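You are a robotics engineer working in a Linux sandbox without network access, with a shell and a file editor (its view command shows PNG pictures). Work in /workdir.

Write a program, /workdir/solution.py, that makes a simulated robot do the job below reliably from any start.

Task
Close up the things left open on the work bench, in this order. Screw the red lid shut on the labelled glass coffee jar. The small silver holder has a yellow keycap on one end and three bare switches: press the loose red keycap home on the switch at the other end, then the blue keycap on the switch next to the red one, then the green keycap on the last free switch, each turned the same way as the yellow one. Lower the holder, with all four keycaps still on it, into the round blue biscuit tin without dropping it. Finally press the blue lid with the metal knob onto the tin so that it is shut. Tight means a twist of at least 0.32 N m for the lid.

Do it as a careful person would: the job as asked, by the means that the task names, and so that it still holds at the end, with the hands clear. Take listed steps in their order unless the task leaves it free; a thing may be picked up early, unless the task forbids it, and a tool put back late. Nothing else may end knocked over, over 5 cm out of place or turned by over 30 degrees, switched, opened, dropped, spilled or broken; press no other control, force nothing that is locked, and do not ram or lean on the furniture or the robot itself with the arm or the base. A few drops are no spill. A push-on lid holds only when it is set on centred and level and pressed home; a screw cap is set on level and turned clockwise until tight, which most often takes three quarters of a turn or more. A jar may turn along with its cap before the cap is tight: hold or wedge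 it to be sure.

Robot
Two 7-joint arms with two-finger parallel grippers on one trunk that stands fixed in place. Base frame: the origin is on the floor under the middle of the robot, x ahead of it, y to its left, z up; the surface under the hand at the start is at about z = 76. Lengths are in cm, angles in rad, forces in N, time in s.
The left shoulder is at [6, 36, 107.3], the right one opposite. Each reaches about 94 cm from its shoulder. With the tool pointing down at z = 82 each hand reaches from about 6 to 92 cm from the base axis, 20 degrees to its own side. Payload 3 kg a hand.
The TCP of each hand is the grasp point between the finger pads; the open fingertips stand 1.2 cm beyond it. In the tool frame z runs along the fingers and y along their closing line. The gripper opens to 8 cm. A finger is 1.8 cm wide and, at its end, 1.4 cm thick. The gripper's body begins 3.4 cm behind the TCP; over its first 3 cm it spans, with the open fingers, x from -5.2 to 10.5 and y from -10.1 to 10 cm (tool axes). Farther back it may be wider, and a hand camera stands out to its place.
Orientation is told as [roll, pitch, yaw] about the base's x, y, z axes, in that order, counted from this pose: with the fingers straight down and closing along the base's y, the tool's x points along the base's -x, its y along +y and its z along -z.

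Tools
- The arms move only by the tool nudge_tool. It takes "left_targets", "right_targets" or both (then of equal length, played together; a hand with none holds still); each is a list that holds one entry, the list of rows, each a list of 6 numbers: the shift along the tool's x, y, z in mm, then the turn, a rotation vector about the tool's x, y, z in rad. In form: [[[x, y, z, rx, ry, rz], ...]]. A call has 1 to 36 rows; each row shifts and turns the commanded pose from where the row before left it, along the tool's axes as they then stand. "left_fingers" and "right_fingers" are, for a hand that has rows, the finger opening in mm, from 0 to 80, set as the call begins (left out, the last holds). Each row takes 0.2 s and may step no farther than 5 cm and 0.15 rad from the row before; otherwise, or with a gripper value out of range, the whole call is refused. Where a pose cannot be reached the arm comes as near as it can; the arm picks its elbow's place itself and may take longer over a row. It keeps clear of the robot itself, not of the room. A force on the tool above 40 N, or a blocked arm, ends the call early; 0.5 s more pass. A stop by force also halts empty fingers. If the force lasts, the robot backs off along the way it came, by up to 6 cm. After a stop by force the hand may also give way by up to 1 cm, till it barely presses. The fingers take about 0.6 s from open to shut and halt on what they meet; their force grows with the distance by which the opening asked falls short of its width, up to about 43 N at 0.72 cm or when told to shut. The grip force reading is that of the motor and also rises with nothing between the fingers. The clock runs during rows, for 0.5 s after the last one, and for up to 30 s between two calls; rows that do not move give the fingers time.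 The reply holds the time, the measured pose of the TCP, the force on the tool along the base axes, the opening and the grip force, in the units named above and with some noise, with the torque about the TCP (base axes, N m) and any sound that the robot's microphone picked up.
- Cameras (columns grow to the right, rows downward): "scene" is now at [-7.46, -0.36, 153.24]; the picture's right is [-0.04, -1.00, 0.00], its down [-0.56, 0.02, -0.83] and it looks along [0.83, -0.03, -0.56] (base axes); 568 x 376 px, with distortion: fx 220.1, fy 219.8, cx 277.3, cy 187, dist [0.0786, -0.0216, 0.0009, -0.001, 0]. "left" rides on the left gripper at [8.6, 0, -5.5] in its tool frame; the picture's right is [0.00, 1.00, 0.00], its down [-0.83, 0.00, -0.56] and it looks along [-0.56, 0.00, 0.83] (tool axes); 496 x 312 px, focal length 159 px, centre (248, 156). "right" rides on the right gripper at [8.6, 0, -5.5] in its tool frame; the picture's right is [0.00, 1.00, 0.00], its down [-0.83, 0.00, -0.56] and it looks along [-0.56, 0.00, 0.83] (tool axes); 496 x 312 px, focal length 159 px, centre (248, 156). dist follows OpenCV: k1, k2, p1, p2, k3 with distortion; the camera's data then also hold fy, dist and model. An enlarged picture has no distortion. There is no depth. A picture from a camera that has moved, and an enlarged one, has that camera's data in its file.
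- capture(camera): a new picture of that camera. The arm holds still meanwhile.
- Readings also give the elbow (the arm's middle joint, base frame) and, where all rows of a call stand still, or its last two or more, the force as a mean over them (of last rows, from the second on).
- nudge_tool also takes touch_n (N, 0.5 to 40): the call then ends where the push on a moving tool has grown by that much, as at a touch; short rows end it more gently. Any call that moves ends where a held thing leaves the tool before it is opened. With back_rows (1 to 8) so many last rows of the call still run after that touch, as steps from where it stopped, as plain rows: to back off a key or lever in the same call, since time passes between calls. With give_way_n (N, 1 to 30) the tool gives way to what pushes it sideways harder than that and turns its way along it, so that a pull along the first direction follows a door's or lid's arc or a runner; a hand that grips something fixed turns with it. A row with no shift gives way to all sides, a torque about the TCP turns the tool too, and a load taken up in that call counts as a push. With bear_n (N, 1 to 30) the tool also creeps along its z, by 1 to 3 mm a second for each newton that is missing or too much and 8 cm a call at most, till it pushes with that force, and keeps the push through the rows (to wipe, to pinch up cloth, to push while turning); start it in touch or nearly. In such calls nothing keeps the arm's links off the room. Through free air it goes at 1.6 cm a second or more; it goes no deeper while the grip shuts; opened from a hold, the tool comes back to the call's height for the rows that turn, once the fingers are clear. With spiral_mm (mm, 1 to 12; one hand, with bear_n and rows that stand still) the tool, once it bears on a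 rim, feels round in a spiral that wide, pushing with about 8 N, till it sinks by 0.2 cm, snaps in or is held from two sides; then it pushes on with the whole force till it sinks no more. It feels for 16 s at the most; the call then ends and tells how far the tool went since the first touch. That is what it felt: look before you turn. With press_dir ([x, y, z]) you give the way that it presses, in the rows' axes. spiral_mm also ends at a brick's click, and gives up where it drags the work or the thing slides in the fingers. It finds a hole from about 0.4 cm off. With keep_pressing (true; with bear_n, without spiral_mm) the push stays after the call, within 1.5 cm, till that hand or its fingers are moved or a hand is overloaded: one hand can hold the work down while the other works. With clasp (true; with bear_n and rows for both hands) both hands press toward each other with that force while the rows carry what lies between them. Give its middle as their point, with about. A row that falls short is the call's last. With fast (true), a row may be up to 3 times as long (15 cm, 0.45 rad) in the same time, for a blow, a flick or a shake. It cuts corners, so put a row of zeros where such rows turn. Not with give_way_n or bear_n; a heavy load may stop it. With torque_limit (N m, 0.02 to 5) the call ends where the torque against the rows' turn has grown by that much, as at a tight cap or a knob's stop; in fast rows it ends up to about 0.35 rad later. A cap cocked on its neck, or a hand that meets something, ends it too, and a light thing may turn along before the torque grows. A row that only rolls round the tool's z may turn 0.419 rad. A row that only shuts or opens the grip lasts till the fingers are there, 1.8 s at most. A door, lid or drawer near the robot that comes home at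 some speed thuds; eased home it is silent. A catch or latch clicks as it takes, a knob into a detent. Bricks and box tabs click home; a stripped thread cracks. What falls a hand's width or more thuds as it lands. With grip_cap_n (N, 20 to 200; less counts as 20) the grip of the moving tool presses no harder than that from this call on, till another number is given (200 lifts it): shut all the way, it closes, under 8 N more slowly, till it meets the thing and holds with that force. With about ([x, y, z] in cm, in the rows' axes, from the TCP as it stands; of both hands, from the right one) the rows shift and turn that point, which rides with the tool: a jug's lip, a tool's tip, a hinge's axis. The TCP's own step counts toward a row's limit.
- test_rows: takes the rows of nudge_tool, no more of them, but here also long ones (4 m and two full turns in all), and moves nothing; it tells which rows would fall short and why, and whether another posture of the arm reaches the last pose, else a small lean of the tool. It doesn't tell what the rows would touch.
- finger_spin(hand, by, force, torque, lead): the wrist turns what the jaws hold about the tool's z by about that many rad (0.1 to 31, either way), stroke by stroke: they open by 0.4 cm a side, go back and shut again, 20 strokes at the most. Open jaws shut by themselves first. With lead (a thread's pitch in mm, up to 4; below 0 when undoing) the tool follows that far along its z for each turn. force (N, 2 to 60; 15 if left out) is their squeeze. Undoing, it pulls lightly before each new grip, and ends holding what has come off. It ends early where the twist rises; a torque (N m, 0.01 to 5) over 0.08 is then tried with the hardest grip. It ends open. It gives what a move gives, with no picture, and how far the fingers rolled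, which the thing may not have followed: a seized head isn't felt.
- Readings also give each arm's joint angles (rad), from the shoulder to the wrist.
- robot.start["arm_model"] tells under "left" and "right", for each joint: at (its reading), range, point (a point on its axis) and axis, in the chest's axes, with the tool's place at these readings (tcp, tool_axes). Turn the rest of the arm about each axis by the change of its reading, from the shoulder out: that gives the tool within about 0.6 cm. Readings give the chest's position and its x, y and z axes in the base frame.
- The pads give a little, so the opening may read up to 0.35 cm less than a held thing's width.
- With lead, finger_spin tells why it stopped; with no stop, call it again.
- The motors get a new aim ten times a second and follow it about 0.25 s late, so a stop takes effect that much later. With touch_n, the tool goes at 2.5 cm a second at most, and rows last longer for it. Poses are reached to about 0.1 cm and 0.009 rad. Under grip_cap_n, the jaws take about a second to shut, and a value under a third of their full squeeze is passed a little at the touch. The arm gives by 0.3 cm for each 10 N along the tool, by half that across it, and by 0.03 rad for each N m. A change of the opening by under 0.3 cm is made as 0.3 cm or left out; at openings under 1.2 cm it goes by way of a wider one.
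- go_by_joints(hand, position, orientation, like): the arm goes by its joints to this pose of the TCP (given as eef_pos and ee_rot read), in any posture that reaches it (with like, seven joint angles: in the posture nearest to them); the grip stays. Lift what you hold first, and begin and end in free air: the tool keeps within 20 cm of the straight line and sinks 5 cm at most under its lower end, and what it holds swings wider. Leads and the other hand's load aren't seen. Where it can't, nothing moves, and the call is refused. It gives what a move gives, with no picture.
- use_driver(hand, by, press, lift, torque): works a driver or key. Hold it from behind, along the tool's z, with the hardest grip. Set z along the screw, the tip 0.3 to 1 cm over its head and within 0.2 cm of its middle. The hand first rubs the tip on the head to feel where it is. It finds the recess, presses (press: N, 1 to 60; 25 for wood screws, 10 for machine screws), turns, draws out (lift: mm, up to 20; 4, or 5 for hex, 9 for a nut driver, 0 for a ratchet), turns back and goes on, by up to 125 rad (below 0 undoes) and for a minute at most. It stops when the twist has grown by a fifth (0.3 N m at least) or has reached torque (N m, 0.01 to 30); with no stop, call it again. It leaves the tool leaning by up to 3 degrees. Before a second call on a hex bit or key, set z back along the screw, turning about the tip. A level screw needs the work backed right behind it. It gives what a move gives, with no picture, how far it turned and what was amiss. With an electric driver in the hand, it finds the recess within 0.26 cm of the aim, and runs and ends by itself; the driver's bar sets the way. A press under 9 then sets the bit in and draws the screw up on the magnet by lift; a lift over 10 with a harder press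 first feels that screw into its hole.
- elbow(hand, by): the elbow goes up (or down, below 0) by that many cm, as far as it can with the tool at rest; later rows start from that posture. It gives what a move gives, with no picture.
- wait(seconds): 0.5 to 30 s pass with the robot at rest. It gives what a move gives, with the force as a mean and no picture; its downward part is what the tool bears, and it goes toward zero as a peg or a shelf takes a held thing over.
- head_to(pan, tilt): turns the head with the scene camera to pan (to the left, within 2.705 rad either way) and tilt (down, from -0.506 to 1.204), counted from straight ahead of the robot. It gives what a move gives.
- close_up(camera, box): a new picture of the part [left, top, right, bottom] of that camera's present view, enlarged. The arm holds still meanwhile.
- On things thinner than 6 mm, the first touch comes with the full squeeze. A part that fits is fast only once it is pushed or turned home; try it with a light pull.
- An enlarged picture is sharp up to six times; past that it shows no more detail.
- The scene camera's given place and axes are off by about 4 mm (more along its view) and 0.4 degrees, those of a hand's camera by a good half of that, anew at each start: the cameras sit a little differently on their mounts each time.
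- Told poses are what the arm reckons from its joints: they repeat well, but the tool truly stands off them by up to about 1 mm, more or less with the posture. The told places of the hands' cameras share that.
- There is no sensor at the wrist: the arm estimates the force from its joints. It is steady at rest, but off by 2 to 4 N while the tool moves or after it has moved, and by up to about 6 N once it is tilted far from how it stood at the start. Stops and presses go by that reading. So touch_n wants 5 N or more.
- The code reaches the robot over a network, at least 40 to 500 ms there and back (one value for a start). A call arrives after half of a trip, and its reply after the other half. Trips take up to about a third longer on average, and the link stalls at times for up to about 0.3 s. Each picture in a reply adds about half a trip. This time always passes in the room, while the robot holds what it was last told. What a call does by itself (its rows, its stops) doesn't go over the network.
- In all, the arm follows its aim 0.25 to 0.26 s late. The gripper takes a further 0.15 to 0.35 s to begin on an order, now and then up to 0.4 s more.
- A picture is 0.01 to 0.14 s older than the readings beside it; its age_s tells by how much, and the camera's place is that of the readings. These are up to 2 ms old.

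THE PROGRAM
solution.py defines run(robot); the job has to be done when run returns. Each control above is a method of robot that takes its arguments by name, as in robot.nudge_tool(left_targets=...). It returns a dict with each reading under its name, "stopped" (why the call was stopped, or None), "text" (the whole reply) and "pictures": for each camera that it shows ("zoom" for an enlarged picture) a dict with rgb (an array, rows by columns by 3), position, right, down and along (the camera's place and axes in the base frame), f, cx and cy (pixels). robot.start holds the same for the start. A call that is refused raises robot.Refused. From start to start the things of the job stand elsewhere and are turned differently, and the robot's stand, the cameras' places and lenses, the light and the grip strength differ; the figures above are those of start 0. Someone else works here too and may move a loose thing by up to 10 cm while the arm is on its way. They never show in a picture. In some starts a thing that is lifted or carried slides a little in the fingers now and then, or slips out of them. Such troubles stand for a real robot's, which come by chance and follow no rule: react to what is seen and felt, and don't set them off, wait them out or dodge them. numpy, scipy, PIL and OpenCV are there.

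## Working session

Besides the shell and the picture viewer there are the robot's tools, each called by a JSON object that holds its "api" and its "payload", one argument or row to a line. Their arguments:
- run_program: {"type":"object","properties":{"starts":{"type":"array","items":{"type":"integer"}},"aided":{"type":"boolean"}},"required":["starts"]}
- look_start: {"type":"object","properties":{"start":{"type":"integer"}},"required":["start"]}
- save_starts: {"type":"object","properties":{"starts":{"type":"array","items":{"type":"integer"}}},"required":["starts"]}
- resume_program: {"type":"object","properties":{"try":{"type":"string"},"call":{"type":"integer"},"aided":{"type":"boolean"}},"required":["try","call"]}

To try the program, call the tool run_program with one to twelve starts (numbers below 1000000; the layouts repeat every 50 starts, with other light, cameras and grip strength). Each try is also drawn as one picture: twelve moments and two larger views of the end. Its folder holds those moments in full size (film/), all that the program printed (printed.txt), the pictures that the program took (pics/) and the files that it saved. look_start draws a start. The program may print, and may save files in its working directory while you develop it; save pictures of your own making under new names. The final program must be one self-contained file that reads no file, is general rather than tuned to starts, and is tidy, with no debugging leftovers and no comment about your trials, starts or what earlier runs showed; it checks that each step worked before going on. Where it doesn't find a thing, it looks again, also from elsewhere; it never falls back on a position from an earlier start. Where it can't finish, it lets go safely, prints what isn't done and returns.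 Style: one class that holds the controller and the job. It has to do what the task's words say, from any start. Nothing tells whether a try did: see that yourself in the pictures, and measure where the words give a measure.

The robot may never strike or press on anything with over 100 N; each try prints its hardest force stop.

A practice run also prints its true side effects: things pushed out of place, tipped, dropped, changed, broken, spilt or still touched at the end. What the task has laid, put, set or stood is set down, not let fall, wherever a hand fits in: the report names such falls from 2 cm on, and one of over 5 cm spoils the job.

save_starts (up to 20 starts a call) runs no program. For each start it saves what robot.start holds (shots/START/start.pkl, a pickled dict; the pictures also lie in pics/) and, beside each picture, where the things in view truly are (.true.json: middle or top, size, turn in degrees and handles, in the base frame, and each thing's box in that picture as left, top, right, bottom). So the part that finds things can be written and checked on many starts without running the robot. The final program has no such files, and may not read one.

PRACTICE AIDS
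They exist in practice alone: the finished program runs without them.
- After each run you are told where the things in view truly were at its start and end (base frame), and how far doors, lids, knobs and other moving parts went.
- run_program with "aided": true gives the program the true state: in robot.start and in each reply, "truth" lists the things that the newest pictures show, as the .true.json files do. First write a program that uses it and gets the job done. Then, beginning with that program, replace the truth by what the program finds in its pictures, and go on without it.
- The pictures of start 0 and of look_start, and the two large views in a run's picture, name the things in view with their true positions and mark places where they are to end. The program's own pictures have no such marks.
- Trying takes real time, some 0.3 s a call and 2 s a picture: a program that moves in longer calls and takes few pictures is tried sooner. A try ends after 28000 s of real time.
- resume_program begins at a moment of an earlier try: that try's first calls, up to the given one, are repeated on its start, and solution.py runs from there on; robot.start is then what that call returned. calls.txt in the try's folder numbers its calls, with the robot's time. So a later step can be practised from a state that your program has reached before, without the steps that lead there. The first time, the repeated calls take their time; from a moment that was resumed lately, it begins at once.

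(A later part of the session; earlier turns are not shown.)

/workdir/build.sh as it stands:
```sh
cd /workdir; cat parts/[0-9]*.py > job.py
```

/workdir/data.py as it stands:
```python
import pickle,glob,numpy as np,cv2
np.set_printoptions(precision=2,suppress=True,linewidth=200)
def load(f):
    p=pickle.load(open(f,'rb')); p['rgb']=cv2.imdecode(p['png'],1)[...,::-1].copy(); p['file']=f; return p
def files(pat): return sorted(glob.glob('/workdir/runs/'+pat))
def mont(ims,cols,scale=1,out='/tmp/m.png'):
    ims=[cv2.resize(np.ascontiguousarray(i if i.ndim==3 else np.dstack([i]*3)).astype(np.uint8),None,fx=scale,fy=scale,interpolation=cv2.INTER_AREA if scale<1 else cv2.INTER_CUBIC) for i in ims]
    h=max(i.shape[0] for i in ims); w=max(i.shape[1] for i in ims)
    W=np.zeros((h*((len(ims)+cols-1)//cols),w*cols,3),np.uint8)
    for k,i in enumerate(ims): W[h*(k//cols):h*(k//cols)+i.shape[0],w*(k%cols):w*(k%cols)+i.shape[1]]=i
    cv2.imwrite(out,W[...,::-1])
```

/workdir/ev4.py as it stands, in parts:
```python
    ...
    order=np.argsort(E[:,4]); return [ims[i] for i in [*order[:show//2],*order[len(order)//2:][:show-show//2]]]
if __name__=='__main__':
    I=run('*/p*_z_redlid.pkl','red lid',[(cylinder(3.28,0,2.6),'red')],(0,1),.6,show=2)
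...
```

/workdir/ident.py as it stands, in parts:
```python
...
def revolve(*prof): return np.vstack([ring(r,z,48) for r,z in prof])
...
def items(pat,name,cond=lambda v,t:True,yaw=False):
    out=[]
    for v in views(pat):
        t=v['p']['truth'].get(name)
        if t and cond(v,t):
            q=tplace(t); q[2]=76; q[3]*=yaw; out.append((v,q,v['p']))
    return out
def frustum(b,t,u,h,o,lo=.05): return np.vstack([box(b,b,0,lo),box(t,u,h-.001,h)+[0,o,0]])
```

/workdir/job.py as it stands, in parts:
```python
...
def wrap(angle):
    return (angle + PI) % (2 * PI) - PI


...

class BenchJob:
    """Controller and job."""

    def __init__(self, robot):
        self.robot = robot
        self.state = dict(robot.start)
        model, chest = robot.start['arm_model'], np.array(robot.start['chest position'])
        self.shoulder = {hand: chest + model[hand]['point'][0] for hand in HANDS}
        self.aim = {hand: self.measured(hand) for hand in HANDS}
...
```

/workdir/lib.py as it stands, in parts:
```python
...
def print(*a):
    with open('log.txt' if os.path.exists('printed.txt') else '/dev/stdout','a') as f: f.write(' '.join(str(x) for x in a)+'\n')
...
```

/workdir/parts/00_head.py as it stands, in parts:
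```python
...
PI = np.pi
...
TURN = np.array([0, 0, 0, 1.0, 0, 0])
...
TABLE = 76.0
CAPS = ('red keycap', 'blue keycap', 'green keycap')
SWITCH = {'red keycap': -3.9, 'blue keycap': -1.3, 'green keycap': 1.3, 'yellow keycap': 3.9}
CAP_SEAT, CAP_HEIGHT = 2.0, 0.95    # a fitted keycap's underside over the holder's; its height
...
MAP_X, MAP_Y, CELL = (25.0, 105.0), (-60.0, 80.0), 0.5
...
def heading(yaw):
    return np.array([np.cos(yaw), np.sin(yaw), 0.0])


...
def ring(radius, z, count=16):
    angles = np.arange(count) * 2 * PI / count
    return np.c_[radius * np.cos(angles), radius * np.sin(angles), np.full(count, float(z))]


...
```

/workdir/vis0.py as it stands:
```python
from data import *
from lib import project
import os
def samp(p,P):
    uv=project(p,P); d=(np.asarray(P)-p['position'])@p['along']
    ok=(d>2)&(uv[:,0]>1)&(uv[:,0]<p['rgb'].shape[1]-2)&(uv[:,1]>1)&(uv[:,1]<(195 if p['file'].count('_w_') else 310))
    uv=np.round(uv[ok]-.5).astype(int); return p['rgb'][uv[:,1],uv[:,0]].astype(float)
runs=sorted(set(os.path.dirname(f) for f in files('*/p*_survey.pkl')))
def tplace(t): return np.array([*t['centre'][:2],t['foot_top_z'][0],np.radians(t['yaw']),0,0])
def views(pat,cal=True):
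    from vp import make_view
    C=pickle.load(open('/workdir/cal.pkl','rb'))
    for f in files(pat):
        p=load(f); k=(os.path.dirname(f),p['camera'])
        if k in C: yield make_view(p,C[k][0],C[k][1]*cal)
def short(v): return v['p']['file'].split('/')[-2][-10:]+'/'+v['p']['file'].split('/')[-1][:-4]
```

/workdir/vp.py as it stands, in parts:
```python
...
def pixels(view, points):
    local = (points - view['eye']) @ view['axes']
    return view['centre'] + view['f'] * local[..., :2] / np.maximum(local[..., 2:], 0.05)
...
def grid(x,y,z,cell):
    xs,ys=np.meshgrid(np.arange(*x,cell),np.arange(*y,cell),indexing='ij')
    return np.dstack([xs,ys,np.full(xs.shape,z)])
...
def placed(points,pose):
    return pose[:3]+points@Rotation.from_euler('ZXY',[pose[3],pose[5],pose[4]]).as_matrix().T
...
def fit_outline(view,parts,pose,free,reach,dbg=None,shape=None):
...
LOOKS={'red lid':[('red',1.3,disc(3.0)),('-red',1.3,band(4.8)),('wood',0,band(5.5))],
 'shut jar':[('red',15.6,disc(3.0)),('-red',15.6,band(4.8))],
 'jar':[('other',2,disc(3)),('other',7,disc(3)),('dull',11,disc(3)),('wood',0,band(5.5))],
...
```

View /workdir/start0/pics/000_scene.png

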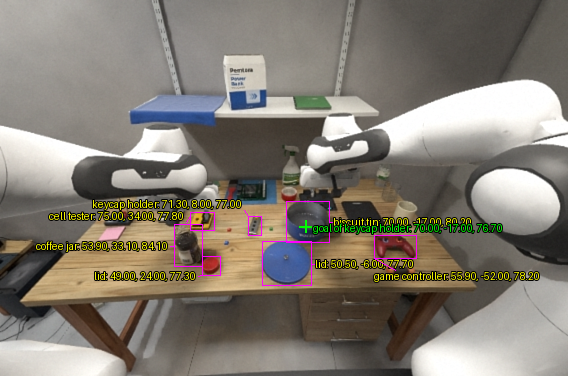

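```bash
cd /workdir && ls runs | tr '\n' ' '; echo; grep -H "MOVED" runs/*/log.txt | sed 's/  */ /g' | cut -c1-170 | head -30; grep -B1 -H "in hand" runs/02[4-9]*/log.txt runs/030*/log.txt | grep "in hand" | sed 's/  */ /g;s/runs.//;s/.log.txt//' | awk '{print $1,$4,$5,$6,$7,$8,$9,$10}' | paste - - | head -50
```

```text
003_start0 004_start0 005_start0 006_start0 007_start0 008_start0 009_start0 010_start1 011_start0 012_start1 013_start1 014_start0 014_start1 014_start2 015_start0 015_start2 016_start0 017_start0 018_start5 019_start5 020_start5 021_start0 022_start1 023_start1 024_start0 025_start1 025_start2 025_start3 025_start4 026_start0 027_start0 027_start4 028_start1 028_start2 028_start5 028_start6 028_start7 028_start9 029_start4 030_start10 030_start11 030_start2 030_start5 030_start6 030_start9 031_start1 031_start12 031_start13 031_start14 031_start15 031_start16 031_start17 031_start9 
024_start0: [0.09 0.01 0.67] tilt 0  	024_start0: [ 0.01 -0.16 0.66] tilt 6 
024_start0: [ 0.05 -0.18 0.67] tilt 6 	024_start0: [-0.04 -0.16 0.7 ] tilt 6 
024_start0: [-0.02 -0.09 0.58] tilt 7  	024_start0: [-0.03 -0.03 0.58] tilt 6  
024_start0: [ 0.06 -0.02 0.87] tilt 8 	024_start0: [ 0.12 -0.01 0.83] tilt 6 
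025_start1: [ 0.14 -0.06 0.65] tilt 0 	025_start1: [0.06 0. 0.68] tilt 7  
025_start1: [0.06 0.1 0.69] tilt 1  	025_start1: [0.06 0.11 0.64] tilt 180  
025_start1: [-0.03 0.15 0.44] tilt 179  	025_start1: [-0. 0.14 0.4 ] tilt 180 
025_start1: [-0.09 0.12 0.66] tilt 180  	025_start1: [-0.14 0.05 0.44] tilt 179  
025_start1: [-0.15 0.11 0.43] tilt 180  	025_start1: [-0.07 0.14 0.68] tilt 180  
025_start1: [-0.17 0.11 0.45] tilt 179  	025_start1: [-0.11 0.07 0.4 ] tilt 179 
025_start1: [-0.05 0.13 0.62] tilt 180  	025_start1: [-0.09 0.05 0.44] tilt 180  
025_start1: [-0.05 0.1 0.45] tilt 180  	025_start1: [-0.01 0.04 0.73] tilt 179  
025_start1: [0.06 0.08 0.47] tilt 179  	025_start1: [0.02 0.05 0.4 ] tilt 179 
025_start1: [ 0.07 -0.14 0.62] tilt 180 	025_start1: [ 0.05 -0.05 0.45] tilt 179 
025_start1: [ 0.03 -0.1 0.39] tilt 180 	025_start2: [ 0.1 -0.06 0.73] tilt 0 
025_start2: [0.08 0.09 0.62] tilt 7  	025_start3: [0.08 0.02 0.65] tilt 0  
025_start3: [0.09 0.03 0.67] tilt 8  	025_start3: [ 0.07 -0.04 0.73] tilt 6 
025_start3: [0.12 0.03 0.38] tilt 27  	025_start3: [0.12 0.11 0.26] tilt 20  
025_start3: [0.11 0.15 0.24] tilt 20  	025_start3: [ 0.09 -0.04 0.64] tilt 8 
025_start4: [0.01 0.02 0.66] tilt 0  	025_start4: [ 0.18 -0.11 0.74] tilt 8 
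025_start4: [ 0.2 -0.03 0.35] tilt 6 	025_start4: [ 0.12 -0.02 0.3 ] tilt 5
025_start4: [ 0.18 -0.05 0.67] tilt 1 	025_start4: [0.11 0.07 0.57] tilt 8  
028_start1: [ 0.13 -0.04 0.72] tilt 0 	028_start1: [ 0.1 -0.01 0.57] tilt 2 
028_start1: [0.03 0. 0.56] tilt 8  	028_start1: [0.13 0. 0.52] tilt 8  
028_start2: [-0.03 -0.06 0.7 ] tilt 0 	028_start2: [ 0.02 -0.02 0.81] tilt 7 
028_start2: [ 0.12 -0.02 0.72] tilt 0 	028_start2: [0.02 0.06 0.73] tilt 8  
028_start2: [0.06 0.09 0.63] tilt 7  	028_start2: [0.06 0.09 0.59] tilt 6  
028_start2: [0.01 0.15 0.7 ] tilt 7 	028_start2: [0.08 0.13 0.6 ] tilt 6 
028_start2: [0.04 0.12 0.56] tilt 7  	028_start5: [-0.08 0.02 0.76] tilt 0  
028_start5: [0.05 0.05 0.71] tilt 8  	028_start5: [-0.04 0.08 0.66] tilt 7  
028_start5: [0.01 0.03 0.69] tilt 7  	028_start5: [ 0.05 -0.06 0.64] tilt 5 
028_start5: [-0.02 0.08 0.61] tilt 9  	028_start5: [0.04 0.04 0.57] tilt 6  
028_start5: [-0.01 -0. 0.61] tilt 6  	028_start5: [0. 0.03 0.6 ] tilt 7 
028_start5: [-0.01 0.03 0.66] tilt 7  	028_start5: [-0.02 0.01 0.7 ] tilt 7 
028_start6: [0.06 0.02 0.63] tilt 0  	028_start6: [ 0.09 -0.08 0.59] tilt 10 
028_start6: [ 0.05 -0.04 0.58] tilt 10 	028_start6: [ 0.04 -0.1 0.55] tilt 9 
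028_start6: [ 0.06 -0.03 0.67] tilt 8 	028_start6: [ 0.04 -0.07 0.63] tilt 8 
028_start6: [ 0.02 -0.07 0.67] tilt 8 	028_start6: [-0.07 0.03 0.64] tilt 8  
028_start6: [0.03 0.01 0.63] tilt 7  	028_start6: [0.03 0.03 0.47] tilt 1  
028_start6: [ 0.03 -0.18 0.76] tilt 8 	028_start6: [ 0.03 -0.03 0.68] tilt 8 
028_start6: [ 0.06 -0.05 0.68] tilt 8 	028_start6: [ 0.04 -0.09 0.81] tilt 11 
028_start6: [ 0.01 -0.1 0.76] tilt 7 	028_start6: [ 0.03 -0.1 0.73] tilt 8 
028_start6: [ 0.02 -0.07 0.68] tilt 7 	028_start6: [ 0.01 -0.12 0.75] tilt 6 
028_start6: [ 0.04 -0.09 0.67] tilt 6 	028_start6: [ 0.02 -0.04 0.75] tilt 6 
028_start6: [0.06 0.06 0.78] tilt 6  	028_start6: [ 0.01 -0. 0.73] tilt 6 
028_start6: [-0.04 0.07 0.65] tilt 7  	028_start6: [0. 0.09 0.66] tilt 8  
028_start6: [-0.03 0.06 0.71] tilt 7  	028_start7: [ 0.07 -0. 0.69] tilt 0 
028_start7: [0.01 0.01 0.63] tilt 8  	028_start7: [-0.03 -0.06 0.71] tilt 6  
028_start7: [ 0.01 -0.02 0.68] tilt 7 	028_start7: [ 0.03 -0.03 0.68] tilt 7 
028_start7: [-0.04 -0.03 0.58] tilt 7  	028_start7: [ 0. -0.07 0.8 ] tilt 7
```

```bash
cd /workdir && cat > let.py <<'E'
from ident import *
CAP=frustum(1.725,1.235,1.245,1.01,.054)
out={c:[] for c in CAPS}
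for c in CAPS:
    for v,q,p in items('*/p*_z_%s.pkl'%c.replace(' ',''),c,lambda v,t:t['tilt']<3 and t['foot_top_z'][0]<76.2,yaw=True):
        sym=frustum(1.725,1.24,1.24,1.01,0)
        a,qa,_=fit_outline(v,[(sym,c.split()[0])],q,(0,1,3),.3)
        g=grid((-1.1,1.1),(-1.1,1.1),.93,.025)
        P=placed(g.reshape(-1,3),a).reshape(g.shape)
        im=cv2.remap(p['rgb'],pixels(v,P).astype(np.float32),None,cv2.INTER_LINEAR)
        ray=Rotation.from_euler('z',-a[3]).apply(v['eye']-a[:3])
        out[c].append((im,ray,qa,short(v),v,a))
pickle.dump({c:[o[:4] for o in out[c]] for c in CAPS},open('/tmp/let.pkl','wb'))
print({c:len(o) for c,o in out.items()})
mont([np.rot90(o[0]) for c in CAPS for o in out[c][::max(1,len(out[c])//24)][:24]],12,1.2)
E
python3 let.py
```

```text
{'red keycap': 61, 'blue keycap': 84, 'green keycap': 70}
```

View /tmp/m.png

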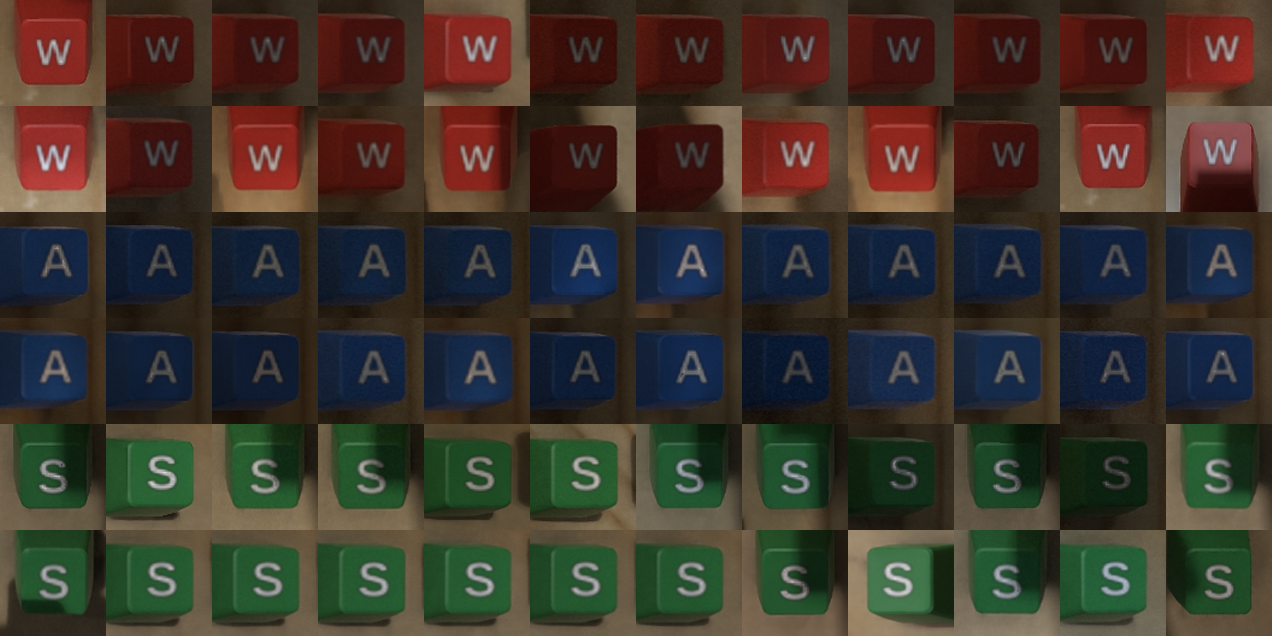

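```bash
cd /workdir && cat > let2.py <<'E'
from ident import *
D=pickle.load(open('/tmp/let.pkl','rb'))
avg=[]
for c in CAPS:
    R=[];L=[]
    for im,ray,q,n in D[c]:
        t=np.log(im.astype(np.float32)+4); ch={'red':0,'green':1,'blue':2}[c.split()[0]]
        sat=t[...,ch]-t[...,0 if ch else 1]
        core=sat[22:72,22:72]; hi,lo=np.median(core),np.percentile(core,3)
        ink=np.clip((hi-sat)/(hi-lo),0,1); m=np.zeros_like(ink); m[24:70,24:70]=1; ink=ink*m*(ink>.3)
        cx,cy=np.array(ndimage.center_of_mass(ink))*.025-1.1
        R.append([cx,cy,ray[0]/ray[2],ray[1]/ray[2]]); L.append(ndimage.shift(ink,(-cx/.025,-cy/.025),order=1))
    R=np.array(R); 
    A=np.vstack([np.c_[np.ones(len(R)),np.zeros(len(R)),-R[:,2]],np.c_[np.zeros(len(R)),np.ones(len(R)),-R[:,3]]]); b=np.r_[R[:,0],R[:,1]]
    s=least_squares(lambda s:A@s-b,np.zeros(3),loss='cauchy',f_scale=.02).x; r=(A@s-b).reshape(2,-1)
    print(c,(s*1000).round(),'sd',r.std(1)*1000,'max',np.sort(abs(r[1]))[-5:]*1000)
    avg.append(np.rot90(np.median(L,0))[24:64,24:64]*255)
mont(avg,3,10)
E
python3 let2.py
```

```text
red keycap [-8. 68. 73.] sd [ 7.579 13.358] max [24.454 27.928 28.79  33.451 36.694]
blue keycap [-10.  41.  78.] sd [5.427 8.529] max [12.438 16.962 17.343 28.447 47.969]
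green keycap [-5. 54. 77.] sd [ 9.334 10.418] max [14.73  19.987 37.093 42.063 44.494]
```

View /tmp/m.png

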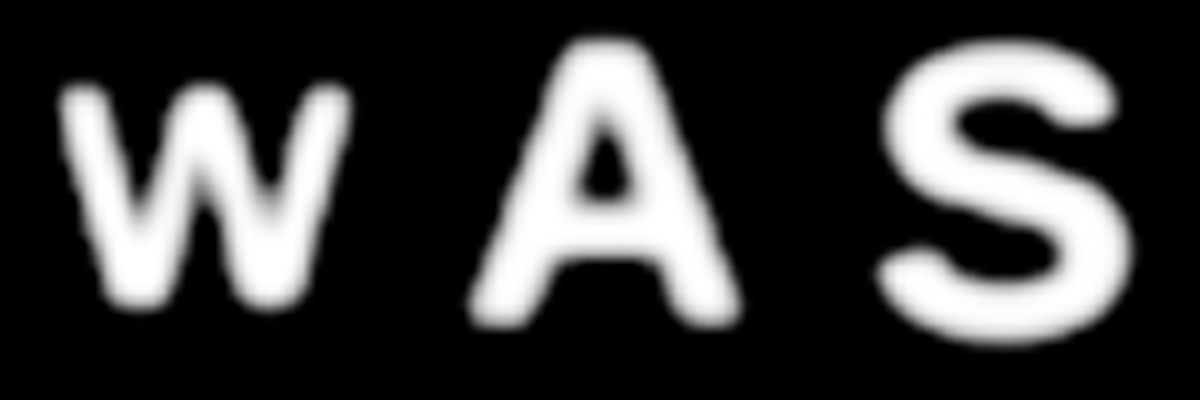

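```bash
cd /workdir && cat > ev5.py <<'E'
from ident import *
LID=revolve((3.25,0),(3.19,2.49))
ims=[];E=[]
for v in views('*/p*_z_heldredlid.pkl'):
    t=v['p']['truth']['red lid']; o=v['o']; yaw=np.arctan2(-v['R'][1,0],-v['R'][0,0])
    q=np.r_[o-[0,0,2.0],yaw,0,0]; tr=np.array([*t['centre'][:2],t['foot_top_z'][0]])
    a,qa,_=fit_outline(v,[(LID,'red')],q+[.2,.1,.1,0,0,0],(0,1,2),.6,ims)
    b,qb,_=fit_outline(v,[(LID,'red')],q+[.2,.1,.1,0,0,0],(0,1,2,4),.6)
    E.append([*(v['R'].T@(a[:3]-o)),qa,*(v['R'].T@(tr-o)),*(v['R'].T@(b[:3]-o)),b[4],qb])
E=np.array(E); print(E); print(E.mean(0)); print(E.std(0))
I=ims[:3]
E=[];ims=[]
for v in views('*/p*_z_jar.pkl'):
    if v['p']['lid_on']: continue
    t=v['p']['truth']['jar']; q=tplace(t); q[2]=76; q[3]=0
    row=[]
    for r,z in((3.11,15.7),(2.95,16.3)):
        a,qa,_=fit_outline(v,[(ring(r,z,48),'dark')],q+[.1,-.1,0,0,0,0],(0,1),.4,ims if z<16 else None)
        row+=[*(v['R'].T@(a-q)[:3])[:2],qa]
    E.append(row)
E=np.array(E); print(len(E),(E.mean(0)*100).round(),(E.std(0)*100).round(),E.min(0))
mont(I+ims[:18:3],3,.45)
E
python3 ev5.py
```

```text
[[-0.055  0.077  1.869  0.979  0.086  0.009  2.07  -0.064  0.075  1.875 -0.002  0.979]
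 [ 0.026  0.048  1.976  1.     0.132 -0.065  2.05   0.017  0.049  1.982 -0.002  1.   ]
 [ 0.112  0.098  1.987  1.     0.09  -0.057  2.03   0.136  0.096  1.966  0.008  1.   ]
 [ 0.215 -0.026  1.872  1.     0.079  0.021  1.95   0.218 -0.027  1.871  0.001  1.   ]
 [ 0.038  0.137  1.867  1.     0.002  0.032  1.96   0.032  0.136  1.874 -0.002  1.   ]
 [ 0.246  0.034  1.939  0.978  0.132 -0.049  2.02   0.209  0.039  1.969 -0.01   1.   ]
 [ 0.08   0.101  1.931  1.    -0.026 -0.049  2.     0.087  0.098  1.926  0.002  1.   ]
 [-0.004 -0.075  1.937  0.957 -0.076  0.02   2.06  -0.032 -0.075  1.962 -0.008  0.957]
 [ 0.132 -0.128  1.88   0.915  0.064  0.02   1.93   0.161 -0.133  1.859  0.007  0.894]
 [ 0.1   -0.019  1.915  0.936  0.077 -0.001  1.99   0.044 -0.015  1.96  -0.016  0.979]
 [-0.026 -0.072  2.051  0.958  0.043  0.024  2.03  -0.013 -0.074  2.038  0.003  0.958]
 [ 0.217 -0.051  1.945  0.935  0.081 -0.021  1.97   0.156 -0.044  1.994 -0.017  1.   ]
 [-0.237  0.01   1.913  0.872 -0.108  0.024  1.98  -0.276  0.012  1.944 -0.011  0.875]
 [ 0.102  0.142  1.907  0.979  0.085 -0.024  2.03   0.051  0.147  1.951 -0.016  1.   ]
 [ 0.111 -0.113  1.995  1.     0.056 -0.034  2.03   0.092 -0.111  2.009 -0.004  1.   ]
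 [ 0.013 -0.105  2.027  0.979  0.077  0.047  2.061  0.025 -0.107  2.017  0.004  0.979]
 [ 0.099 -0.149  1.988  1.     0.003  0.036  2.18   0.053 -0.151  2.024 -0.014  1.   ]]
[ 0.069 -0.005  1.941  0.97   0.047 -0.004  2.02   0.053 -0.005  1.954 -0.005  0.978]
[0.112 0.092 0.054 0.036 0.065 0.035 0.057 0.114 0.093 0.055 0.008 0.037]
17 [-0.  0. 90.  8. -0. 91.] [ 7. 11.  4.  7. 10.  4.] [-0.128 -0.146  0.828 -0.055 -0.139  0.828]
```

View /tmp/m.png

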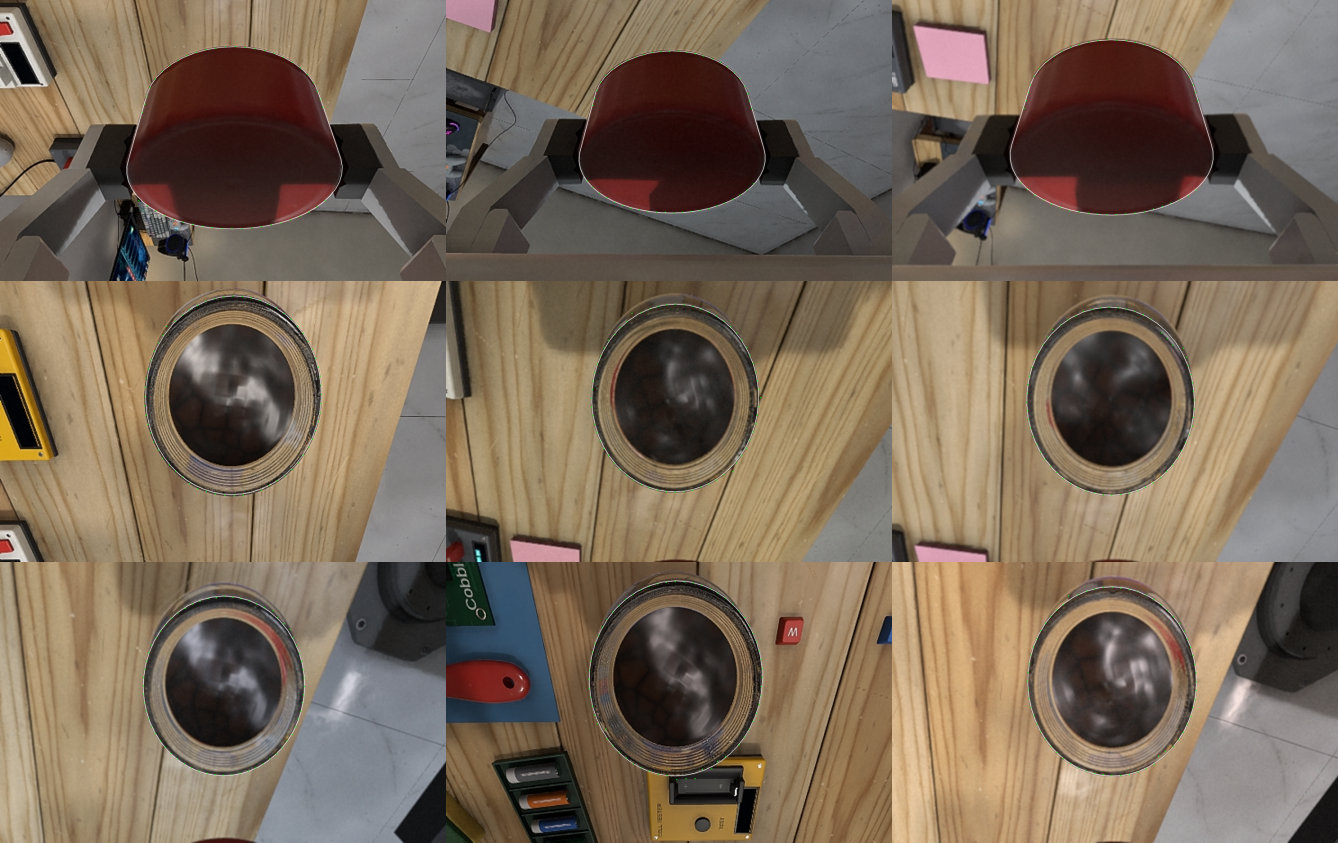

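```bash
cd /workdir && cat > ev6.py <<'E'
from ident import *
CAP=frustum(1.725,1.24,1.24,1.01,0)
ims=[];seen=set()
for v,q,p in items('*/p*_z_holder.pkl','holder',yaw=True):
    k=(p['file'].split('/')[-2],p['held'][p['camera']] is None)
    if k in seen: continue
    seen.add(k)
    q[:3]+=3.9*heading(q[3])+[0,0,2.01]
    a,qa,_=fit_outline(v,[(CAP,'yellow')],q,(0,1,3),.3)
    g=grid((-1.1,1.1),(-1.1,1.1),1.0,.025)
    P=placed(g.reshape(-1,3),a).reshape(g.shape)
    ims.append(np.rot90(cv2.remap(p['rgb'],pixels(v,P).astype(np.float32),None,cv2.INTER_LINEAR)))
mont(ims[:24],12,1.2)
E
python3 ev6.py
```

```text
(no output)
```

View /tmp/m.png

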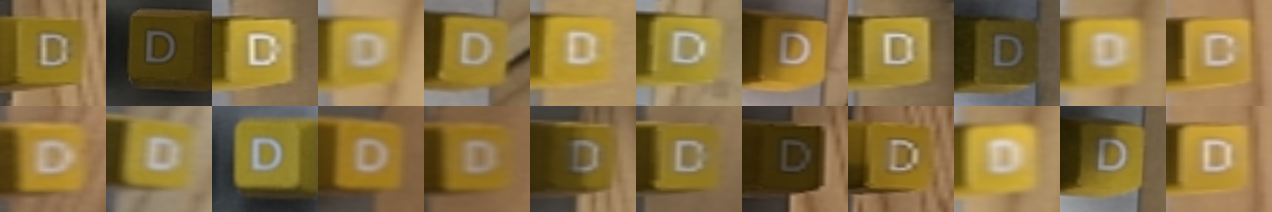

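```bash
cd /workdir && cp -r parts parts_aided_v1 && python3 - <<'E'
s=open('parts/00_head.py').read()
i=s.index('class BenchJob:')
open('parts/00_head.py','w').write(s[:i])
open('parts/08_class.py','w').write(s[i:])
E
cat > parts/05_pictures.py <<'E'
# A view is a dict: the camera's eye, axes, f and centre, and the picture's tone, which is the
# logarithm of its white-balanced colours, or NaN where the hand or its load is in the way.

GREY_OVER_WOOD = np.array([-0.15, 0.0, 0.28])
FINE = 0.25     # the grid on which things are searched for


def block(length, width, *heights):
    return np.array(list(product((-length / 2, length / 2), (-width / 2, width / 2), heights)))


def drum(radius, *heights):
    return np.vstack([ring(radius, z, 48) for z in heights])


def patch(x, y):
    return np.array(list(product(np.arange(x[0], x[1] + 0.01, FINE), np.arange(y[0], y[1] + 0.01, FINE))))


def disc(radius, hole=0.0):
    points = patch((-radius, radius), (-radius, radius))
    return points[abs(np.hypot(*points.T) - (radius + hole) / 2) <= (radius - hole) / 2]


def band(radius):
    return disc(radius + 0.3, radius - 0.3)


def hue(cap):
    return cap.split()[0]


KEYCAP = np.vstack([block(1.725, 1.725, 0, 0.05), block(1.24, 1.24, 1.01)])
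RED_LID = np.vstack([drum(3.25, 0), drum(3.19, 2.49)])
SWITCH_BODY = block(1.135, 1.135, 1.65, 1.95)
# The convex parts whose outlines give a thing's place, each with its colour.
OUTLINES = {'red lid': [(RED_LID, 'red')],
            'jar': [(drum(3.11, 15.7), 'dark')],
            'shut jar': [(RED_LID + [0, 0, 14.07], 'red')],
            'tin': [(drum(9.87, 0, 8.41), '-wood')],
            'blue lid': [(drum(9.97, 0, 1.47), 'blue'),
                         (np.vstack([drum(0.99, 3.16), drum(0.86, 3.35)]), 'grey')],
            'holder': [(np.vstack([block(11.56, 4.09, 0), block(11.72, 4.08, 1.2, 1.6)]), '-wood')],
            **{cap: [(KEYCAP, hue(cap))] for cap in SWITCH}}
# How each thing looks from above: (colour, height, where around its middle, weight).
LOOKS = {'red lid': [('red', 1.3, disc(3.0), 1), ('-red', 1.3, band(4.6), 4), ('wood', 0, band(4.8), 1)],
         'jar': [('coffee', 10.6, disc(3.4), 2), ('-coffee', 10.6, band(4.8), 2),
                 ('wood', 0, band(5.0), 2), ('dull', 1, disc(3.4), 0.7)],
         'shut jar': [('red', 15.4, disc(3.0), 2), ('-red', 15.4, band(4.6), 4)],
         'tin': [('grey', 8.5, disc(9), 2), ('-grey', 8.5, band(10.8), 2),
                 ('-wood', 0, disc(9.3, 7), 1), ('wood', 0, band(11.5), 0.5)],
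         'blue lid': [('blue', 1.2, disc(9.5, 2.5), 2), ('-blue', 1.2, band(11.3), 2)],
         'holder': [('grey', 1.3, np.vstack([patch((-5.5, 5.5), y) for y in ((1.1, 1.6), (-1.6, -1.1))]), 1),
                    ('yellow', 2.5, disc(0.5) + [3.9, 0], 1),
                    ('wood', 0.8, np.vstack([side * patch(x, y) for side in (-1, 1) for x, y in
                                             (((-6, 6), (3.2, 3.5)), ((7.2, 7.5), (-2, 2)))]), 2)],
         **{cap: [(hue(cap), 0.5, disc(0.6), 1), ('-' + hue(cap), 0.5, band(1.7), 4), ('wood', 0, band(2.2), 1)]
            for cap in CAPS}}
# The strokes of the keycaps' letters, in mm from the middle of the cap, upright along its y.
LETTERS = {'red keycap': [(-3.1, 3.1), (-1.7, -1.9), (0, 3.1), (1.7, -1.9), (3.1, 3.1)],
           'blue keycap': [(-2.7, -2.6), (0, 3.9), (2.7, -2.6), (1.8, -0.5), (-1.8, -0.5)],
           'green keycap': [(2.1, 2.7), (1.4, 3.5), (0, 3.8), (-1.5, 3.5), (-2.2, 2.3), (-1.5, 1.2), (1.6, 0.2),
                            (2.3, -1), (1.6, -2.2), (0, -2.5), (-1.6, -2.2), (-2.4, -1.3)],
           'yellow keycap': [(-2.2, 3.6), (0.4, 3.6), (1.9, 2.8), (2.5, 0.5), (1.9, -1.8), (0.4, -2.6),
                             (-2.2, -2.6), (-2.2, 3.6)]}


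def pixels(view, points):
    local = (points - view['eye']) @ view['axes']
    return view['centre'] + view['f'] * local[..., :2] / np.maximum(local[..., 2:], 0.05)


def sample(view, at):
    return cv2.remap(view['tone'], at.astype(np.float32), None, cv2.INTER_LINEAR, borderValue=(np.nan,) * 4)


def grid(x, y, z, cell):
    xs, ys = np.meshgrid(np.arange(*x, cell), np.arange(*y, cell), indexing='ij')
    return np.dstack([xs, ys, np.full(xs.shape, z)])


def blur(image, sigma):
    seen = np.isfinite(image)
    total = cv2.GaussianBlur(np.where(seen, image, 0).astype(np.float32), (0, 0), sigma)
    weight = cv2.GaussianBlur(seen.astype(np.float32), (0, 0), sigma)
    return np.where(seen, total / np.maximum(weight, 1e-6), np.nan)


def ramp(value, none, full):
    return np.clip((value - none) / (full - none), 0, 1)


def colour(tone, name):
    """How far each pixel has the named colour, from 0 to 1; a leading minus asks the opposite."""
    if name[0] == '-':
        return 1 - colour(tone, name[1:])
    r, g, b = np.moveaxis(tone, -1, 0)
    return {'wood': lambda: ramp(np.hypot(r - g + GREY_OVER_WOOD[0], b - g + GREY_OVER_WOOD[2]), 0.22, 0.1),
            'grey': lambda: ramp(np.hypot(r - g, b - g), 0.24, 0.1),
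            'red': lambda: ramp(np.minimum(r - g, r + b - 2 * g), 0.0, 0.5),
            'green': lambda: ramp(g - np.maximum(r, b), 0.03, 0.35),
            'blue': lambda: ramp(np.minimum(b - g, b - r), 0.05, 0.3),
            'yellow': lambda: ramp(np.minimum(r, g) - b, 0.4, 0.8),
            'dark': lambda: -(r + g + b) / 2.1,
            'dull': lambda: (np.maximum(colour(tone, '-wood'), ramp(g, -0.5, -1.0))
                             * ramp(np.hypot(r - g, b - g), 0.6, 0.4)),
            'coffee': lambda: (np.maximum(0.6 * colour(tone, 'grey'), ramp(g, -0.4, -0.9))
                               * ramp(np.hypot(r - g, b - g), 0.5, 0.35))}[name]()


def colour_cast(views):
    """The tone that grey has in these views, from the wood that fills most of them."""
    plane = grid((45, 85), (-30, 50), TABLE, 1)
    tones = np.vstack([sample(view, pixels(view, plane)).reshape(-1, 3) for view in views])
    tones = tones[np.isfinite(tones[:, 0])]
    chroma = tones - tones[:, 1:2]
    for spread in (np.inf, 0.2, 0.1, 0.1):
        usual = np.median(chroma, axis=0)
        close = np.linalg.norm(chroma - usual, axis=1) < spread
        tones, chroma = tones[close], chroma[close]
    return (np.median(tones, axis=0) + GREY_OVER_WOOD).astype(np.float32)


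def corrected(view, error):
    """The view with its camera shifted (cm) and turned (twentieths of a rad) in its own axes."""
    turn = Rotation.from_rotvec(error[3:] / 20).as_matrix()
    return {**view, 'eye': view['eye'] + view['axes'] @ error[:3], 'axes': view['axes'] @ turn}


def grain(view, plane, cell, sigma):
    """The wood's grain in a view, and how it changes with each of the camera's six errors."""
    tone, rays = sample(view, pixels(view, plane)), plane - view['eye']
    wood = (colour(tone, 'wood') > 0.5) & (np.linalg.norm(rays, axis=2) < -1.6 * rays[..., 2])
    wood = cv2.morphologyEx(wood.astype(np.uint8), cv2.MORPH_CLOSE, np.ones((3, 3)))
    light = np.where(cv2.erode(wood, np.ones((5, 5))), tone.mean(axis=2), np.nan)
    pattern = blur(light, sigma / cell) - blur(light, 3 * sigma / cell)
    pattern /= np.sqrt(blur(pattern ** 2, 2 / cell) + 1e-5)
    slope = np.dstack(np.gradient(pattern, cell))[::2, ::2]
    layers = [pattern[::2, ::2]]
    for step in 0.01 * np.eye(6):
        moved = corrected(view, step)
        turned = rays[::2, ::2] @ view['axes'] @ moved['axes'].T
        shift = moved['eye'] + turned * (TABLE - moved['eye'][2]) / turned[..., 2:] - plane[::2, ::2]
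        layers.append((slope * shift[..., :2]).sum(axis=2) / 0.01)
    return np.dstack(layers).reshape(-1, 7)


def mount_error(views):
    """The correction of a hand's camera under which all its views agree on the wood's grain."""
    plane, error, prior = grid((36, 96), (-45, 65), TABLE, 0.2), np.zeros(6), 300 * np.eye(6)
    for sigma in (0.7, 0.7, 0.7, 0.4, 0.4, 0.4, 0.2, 0.2, 0.2, 0.2):
        grains = [grain(corrected(view, error), plane, 0.2, sigma) for view in views]
        rows = [first - second for first, second in combinations(grains, 2)]
        rows = np.vstack([part[np.isfinite(part).all(axis=1)] for part in rows])
        weighted = (rows[:, 1:] / (1 + (rows[:, :1] / 0.7) ** 2)).T
        error += 1.3 * np.linalg.solve(weighted @ rows[:, 1:] + prior, weighted @ rows[:, 0] - prior @ error)
    return error


def colour_map(views, name, plane):
    """The sum and the weight of a colour on a level plane, over the views that look down on it."""
    total = weight = most = 0
    for view in views:
        rays = plane - view['eye']
        value = colour(sample(view, pixels(view, plane)), name)
        trust = np.isfinite(value) * ramp(rays[..., 2] ** 2 / (rays ** 2).sum(axis=2), 0.12, 0.37)
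        total, weight = total + trust * np.nan_to_num(value), weight + trust
        most = np.fmax(most, np.where(trust > 0, value, 0))
    if name[0] == '-' or name == 'wood':
        total = (total + most * weight) / 2     # a background may be hidden in some views
    return total.astype(np.float32), weight.astype(np.float32)


def search(views, look, yaws=(0.0,), count=3):
    """The (score, place) of the best matches of a look, well apart, best first."""
    maps = [colour_map(views, name, grid(MAP_X, MAP_Y, TABLE + height, FINE)) for name, height, _, _ in look]
    scores = np.ones((len(yaws), *maps[0][0].shape), np.float32)
    for score, yaw in zip(scores, yaws):
        for (total, weight), (_, _, points, power) in zip(maps, look):
            cells = np.round(points @ [heading(yaw)[:2], heading(yaw + PI / 2)[:2]] / FINE).astype(int)
            half = abs(cells).max()
            kernel = np.zeros((2 * half + 1,) * 2, np.float32)
            np.add.at(kernel, tuple((cells + half).T), 1 / len(cells))
            total, weight = (cv2.filter2D(layer, -1, kernel, borderType=cv2.BORDER_CONSTANT)
                             for layer in (total, weight))
            score *= np.maximum(0, total / np.maximum(weight, 0.3)) ** power
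    plane, found = grid(MAP_X, MAP_Y, TABLE, FINE), []
    for _ in range(count):
        turn, *cell = np.unravel_index(scores.argmax(), scores.shape)
        found.append((scores.max(), np.r_[plane[tuple(cell)], yaws[turn]]))
        scores *= np.linalg.norm(plane - plane[tuple(cell)], axis=2) > 5
    return found


def placed(points, pose):
    return pose[:3] + points @ Rotation.from_euler('ZXY', [pose[3], pose[5], pose[4]]).as_matrix().T


def edge_points(view, points, name, reach, count=64):
    """Spots round a convex body's outline and where, within reach of each, its colour ends.

    Gives the spots as blends of the points, their outward normals in pixels per cm inverted,
    the edges found, and how many spots were in sight.
    """
    at = pixels(view, points)
    order = ConvexHull(at).vertices
    order = np.r_[order, order[0]]
    length = np.r_[0, np.cumsum(np.linalg.norm(np.diff(at[order], axis=0), axis=1))]
    along = np.interp((np.arange(count) + 0.5) / count * length[-1], length, np.arange(len(order)))
    first, second, part = order[along.astype(int)], order[along.astype(int) + 1], along[:, None] % 1
    blend = np.eye(len(points))[first] * (1 - part) + np.eye(len(points))[second] * part
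    normal = (at[second] - at[first]) @ [[0, -1], [1, 0]]
    normal /= np.linalg.norm(normal, axis=1, keepdims=True)
    scale = view['f'] / max((points.mean(axis=0) - view['eye']) @ view['axes'][:, 2], 1.0)
    width = np.ceil(reach * scale) + 3
    steps = np.arange(-width, width + 0.1, 0.5)
    start = pixels(view, blend @ points)
    profile = colour(sample(view, start[:, None] + steps[:, None] * normal[:, None]), name)
    drop = -6.25 * ndimage.gaussian_filter1d(profile, 2.5, axis=1, order=1, mode='nearest', truncate=2.5)
    seen = np.isfinite(drop[:, len(steps) // 2])
    drop = np.nan_to_num(drop) * (1 - 0.3 * (steps / width) ** 2)
    edges = start + steps[drop.argmax(axis=1), None] * normal
    good = seen & (drop.max(axis=1) > 0.25)
    return blend[good], normal[good] / scale, edges[good], seen.sum()


def fit_outline(view, parts, start, free, reach):
    """Fit the free values of a body's pose to its outline.

    Gives the share of the outline in sight that then lies on an edge, and the pose.
    """
    pose, free = np.array(start, float), list(free)

    def misses(values):
        trial = pose.copy()
        trial[free] = values
        return [((pixels(view, blend @ placed(points, trial)) - edge) * normal).sum(axis=1)
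                for (points, _), (blend, normal, edge, _) in zip(parts, edges)]

    for width in reach * np.array([1, 0.5, 0.25, 0.25]):
        edges = [edge_points(view, placed(points, pose), name, width) for points, name in parts]
        pose[free] = least_squares(lambda values: np.r_[(*misses(values), 0.02 * (values - pose[free]))],
                                   pose[free], loss='cauchy', f_scale=max(width / 4, 0.02), max_nfev=20).x
    limit = max(0.05, 1.2 * np.linalg.norm(placed(parts[0][0], pose).mean(axis=0) - view['eye']) / view['f'])
    hits = sum((abs(miss) < limit).sum() for miss in misses(pose[free]))
    return hits / max(sum(seen for *_, seen in edges), 24 * len(parts)), pose


def read_letter(view, cap, pose, leeway=0.25):
    """How well a keycap's letter matches, for each quarter turn that the pose may be off by."""
    cell = 0.025
    strokes = np.zeros((37, 37), np.uint8)
    points = np.round(8 * (18 + 0.1 * np.array(LETTERS[cap])[:, ::-1] / cell)).astype(np.int32)
    cv2.polylines(strokes, [points], False, 255, 4, cv2.LINE_AA, 3)
    strokes = cv2.GaussianBlur(strokes.astype(np.float32), (0, 0), 1.0)
    top = grid((-0.6, 0.61), (-0.6, 0.61), 1.005, cell)
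    shift = np.linalg.norm(top[18:-18, 18:-18, :2], axis=2)
    scores = []
    for turn in range(4):
        tone = sample(view, pixels(view, placed(top, pose + turn * PI / 2 * TURN)))
        white = np.nan_to_num(tone.min(axis=2) - tone.max(axis=2))
        scores.append((cv2.matchTemplate(white, strokes, cv2.TM_CCOEFF_NORMED) - (shift / leeway) ** 2).max())
    return np.array(scores)


E
sed -n 1,12p parts/08_class.py
python3 - <<'E'
s=open('/workdir/parts/00_head.py').read()
print(s[-400:])
E
```

```text
2)
               for x, z in ((9.0, -4.6), (7.2, -6.0), (11.0, -6.6), (5.0, -8.0))]
    return np.vstack([points, ring(5.3, -11.0), ring(5.3, -15.0)])


# The wrist housing: outward from the shoulder, to the left, and toward the fingers.
WRIST_POINTS = np.array([(5.3 * np.sin(a), y, 5.3 * np.cos(a))
                         for a in np.linspace(-1.5, 1.5, 7) for y in np.linspace(-12, 5.5, 6)])


Traceback (most recent call last):
  File "<stdin>", line 2, in <module>
ValueError: substring not found
sed: can't read parts/08_class.py: No such file or directory
```

```bash
cd /workdir && python3 - <<'E'
s=open('parts/05_pictures.py').read()
new='''def locate(view, parts, place, turns=None):
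    """The best (quality, pose) of a standing body near a place; with turns, its yaw is found too."""
    best, free = (0.0, np.r_[place, 0, 0]), (0, 1) if turns is None else (0, 1, 3)
    for shift, turn in product([np.zeros(3), *ring(0.7, 0, 6)], turns or [0]):
        fit = fit_outline(view, parts, np.r_[place[:3] + shift, place[3] + turn, 0, 0], free, 0.5)
        best = max(best, fit, key=lambda fit: fit[0])
        if best[0] > 0.8:
            break
    return fit_outline(view, parts, best[1], free, 0.25)


def read_letter('''
s=s.replace('def read_letter(',new)
s=s.replace('''    Gives the spots as blends of the points, their outward normals in pixels per cm inverted,
    the edges found, and how many spots were in sight.''','''    Gives the spots as blends of the points, their outward normals (scaled to turn pixels into cm),
    the edges found, and how many spots were in sight.''')
open('parts/05_pictures.py','w').write(s)
E
sh build.sh; cat > ev7.py <<'E'
import job,time,sys
from vis0 import *
from job import *
rng=np.random.default_rng(0)
def parts_of(name,p):
    if name=='jar' and p['lid_on']: return OUTLINES['shut jar']
    P=list(OUTLINES[name])
    if name=='holder':
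        for c,x in SWITCH.items():
            P.append((KEYCAP+[x,.03,2.01],hue(c)) if c in p['fitted']+['yellow keycap'] else (SWITCH_BODY+[x,0,0],'dark'))
    return P
def test(name,n=30):
    V=[v for v in views('*/p*_z_%s.pkl'%name.replace(' ','')) if name in v['p']['truth'] and v['p']['truth'][name]['tilt']<3 and v['p']['truth'][name]['foot_top_z'][0]<76.2]
    V=V[::max(1,len(V)//n)]; E=[]; t0=time.time()
    for v in V:
        q=tplace(v['p']['truth'][name])[:4]; q[2]=76
        turns=[0,.4,.8,1.2] if name in CAPS else [0,.1,-.1] if name=='holder' else None
        s=q+np.r_[heading(rng.uniform(0,7))*.8,rng.uniform(-3,3) if name in CAPS else rng.uniform(-.12,.12)]
        qa,a=locate(v,parts_of(name,v['p']),s,turns)
        qb,b=locate(v,parts_of(name,v['p']),q+np.r_[heading(rng.uniform(0,7))*rng.uniform(2.4,3.5),0],turns)
        if np.linalg.norm((b[:2]-q[:2]))<.3: qb=0
        m=0
        if name in CAPS:
            sc=read_letter(v,name,a); a[3]+=sc.argmax()*PI/2; sc=np.sort(sc); m=[sc[-1],sc[-1]-sc[-2]]
        E.append([np.linalg.norm((a[:2]-q[:2])),abs(wrap(a[3]-q[3])) if turns else 0,qa,qb,*(m or [0,0])])
    E=np.array(E); print(name,len(V),'%.1fs'%((time.time()-t0)/len(V)),'err',np.sort(E[:,0])[-3:],'yaw',np.sort(E[:,1])[-2:],'q',np.sort(E[:,2])[:3],'false',np.sort(E[:,3])[-3:],'letter',np.sort(E[:,4])[:3],np.sort(E[:,5])[:3])
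if __name__=='__main__':
    np.set_printoptions(precision=2)
    for n in ['red lid','jar','tin','blue lid','holder',*CAPS]: test(n)
E
python3 ev7.py
```

```text
red lid 17 0.1s err [0.16 0.18 0.18] yaw [0. 0.] q [0.83 0.91 0.92] false [0.16 0.19 0.19] letter [0. 0. 0.] [0. 0. 0.]
jar 34 0.1s err [0.19 0.2  0.21] yaw [0. 0.] q [0.62 0.66 0.7 ] false [0.17 0.23 0.23] letter [0. 0. 0.] [0. 0. 0.]
tin 32 0.1s err [0.14 0.17 0.23] yaw [0. 0.] q [0.42 0.49 0.53] false [0.08 0.09 0.17] letter [0. 0. 0.] [0. 0. 0.]
blue lid 8 0.1s err [0.09 0.09 0.12] yaw [0. 0.] q [0.64 0.94 0.97] false [0. 0. 0.] letter [0. 0. 0.] [0. 0. 0.]
holder 30 1.0s err [0.18 0.18 0.19] yaw [0.01 0.01] q [0.66 0.66 0.67] false [0.35 0.39 0.53] letter [0. 0. 0.] [0. 0. 0.]
red keycap 31 0.2s err [0.17 0.17 0.22] yaw [0.01 0.01] q [0.75 0.77 0.8 ] false [0.22 0.23 0.28] letter [0.89 0.9  0.93] [0.46 0.47 0.47]
blue keycap 42 0.2s err [0.16 0.16 0.19] yaw [0.01 0.01] q [0.8  0.83 0.83] false [0.21 0.33 0.33] letter [0.94 0.95 0.95] [0.41 0.44 0.46]
green keycap 35 0.2s err [0.17 0.23 0.23] yaw [0.01 0.02] q [0.77 0.78 0.78] false [0.27 0.28 0.34] letter [0.93 0.94 0.95] [0.11 0.21 0.25]
```

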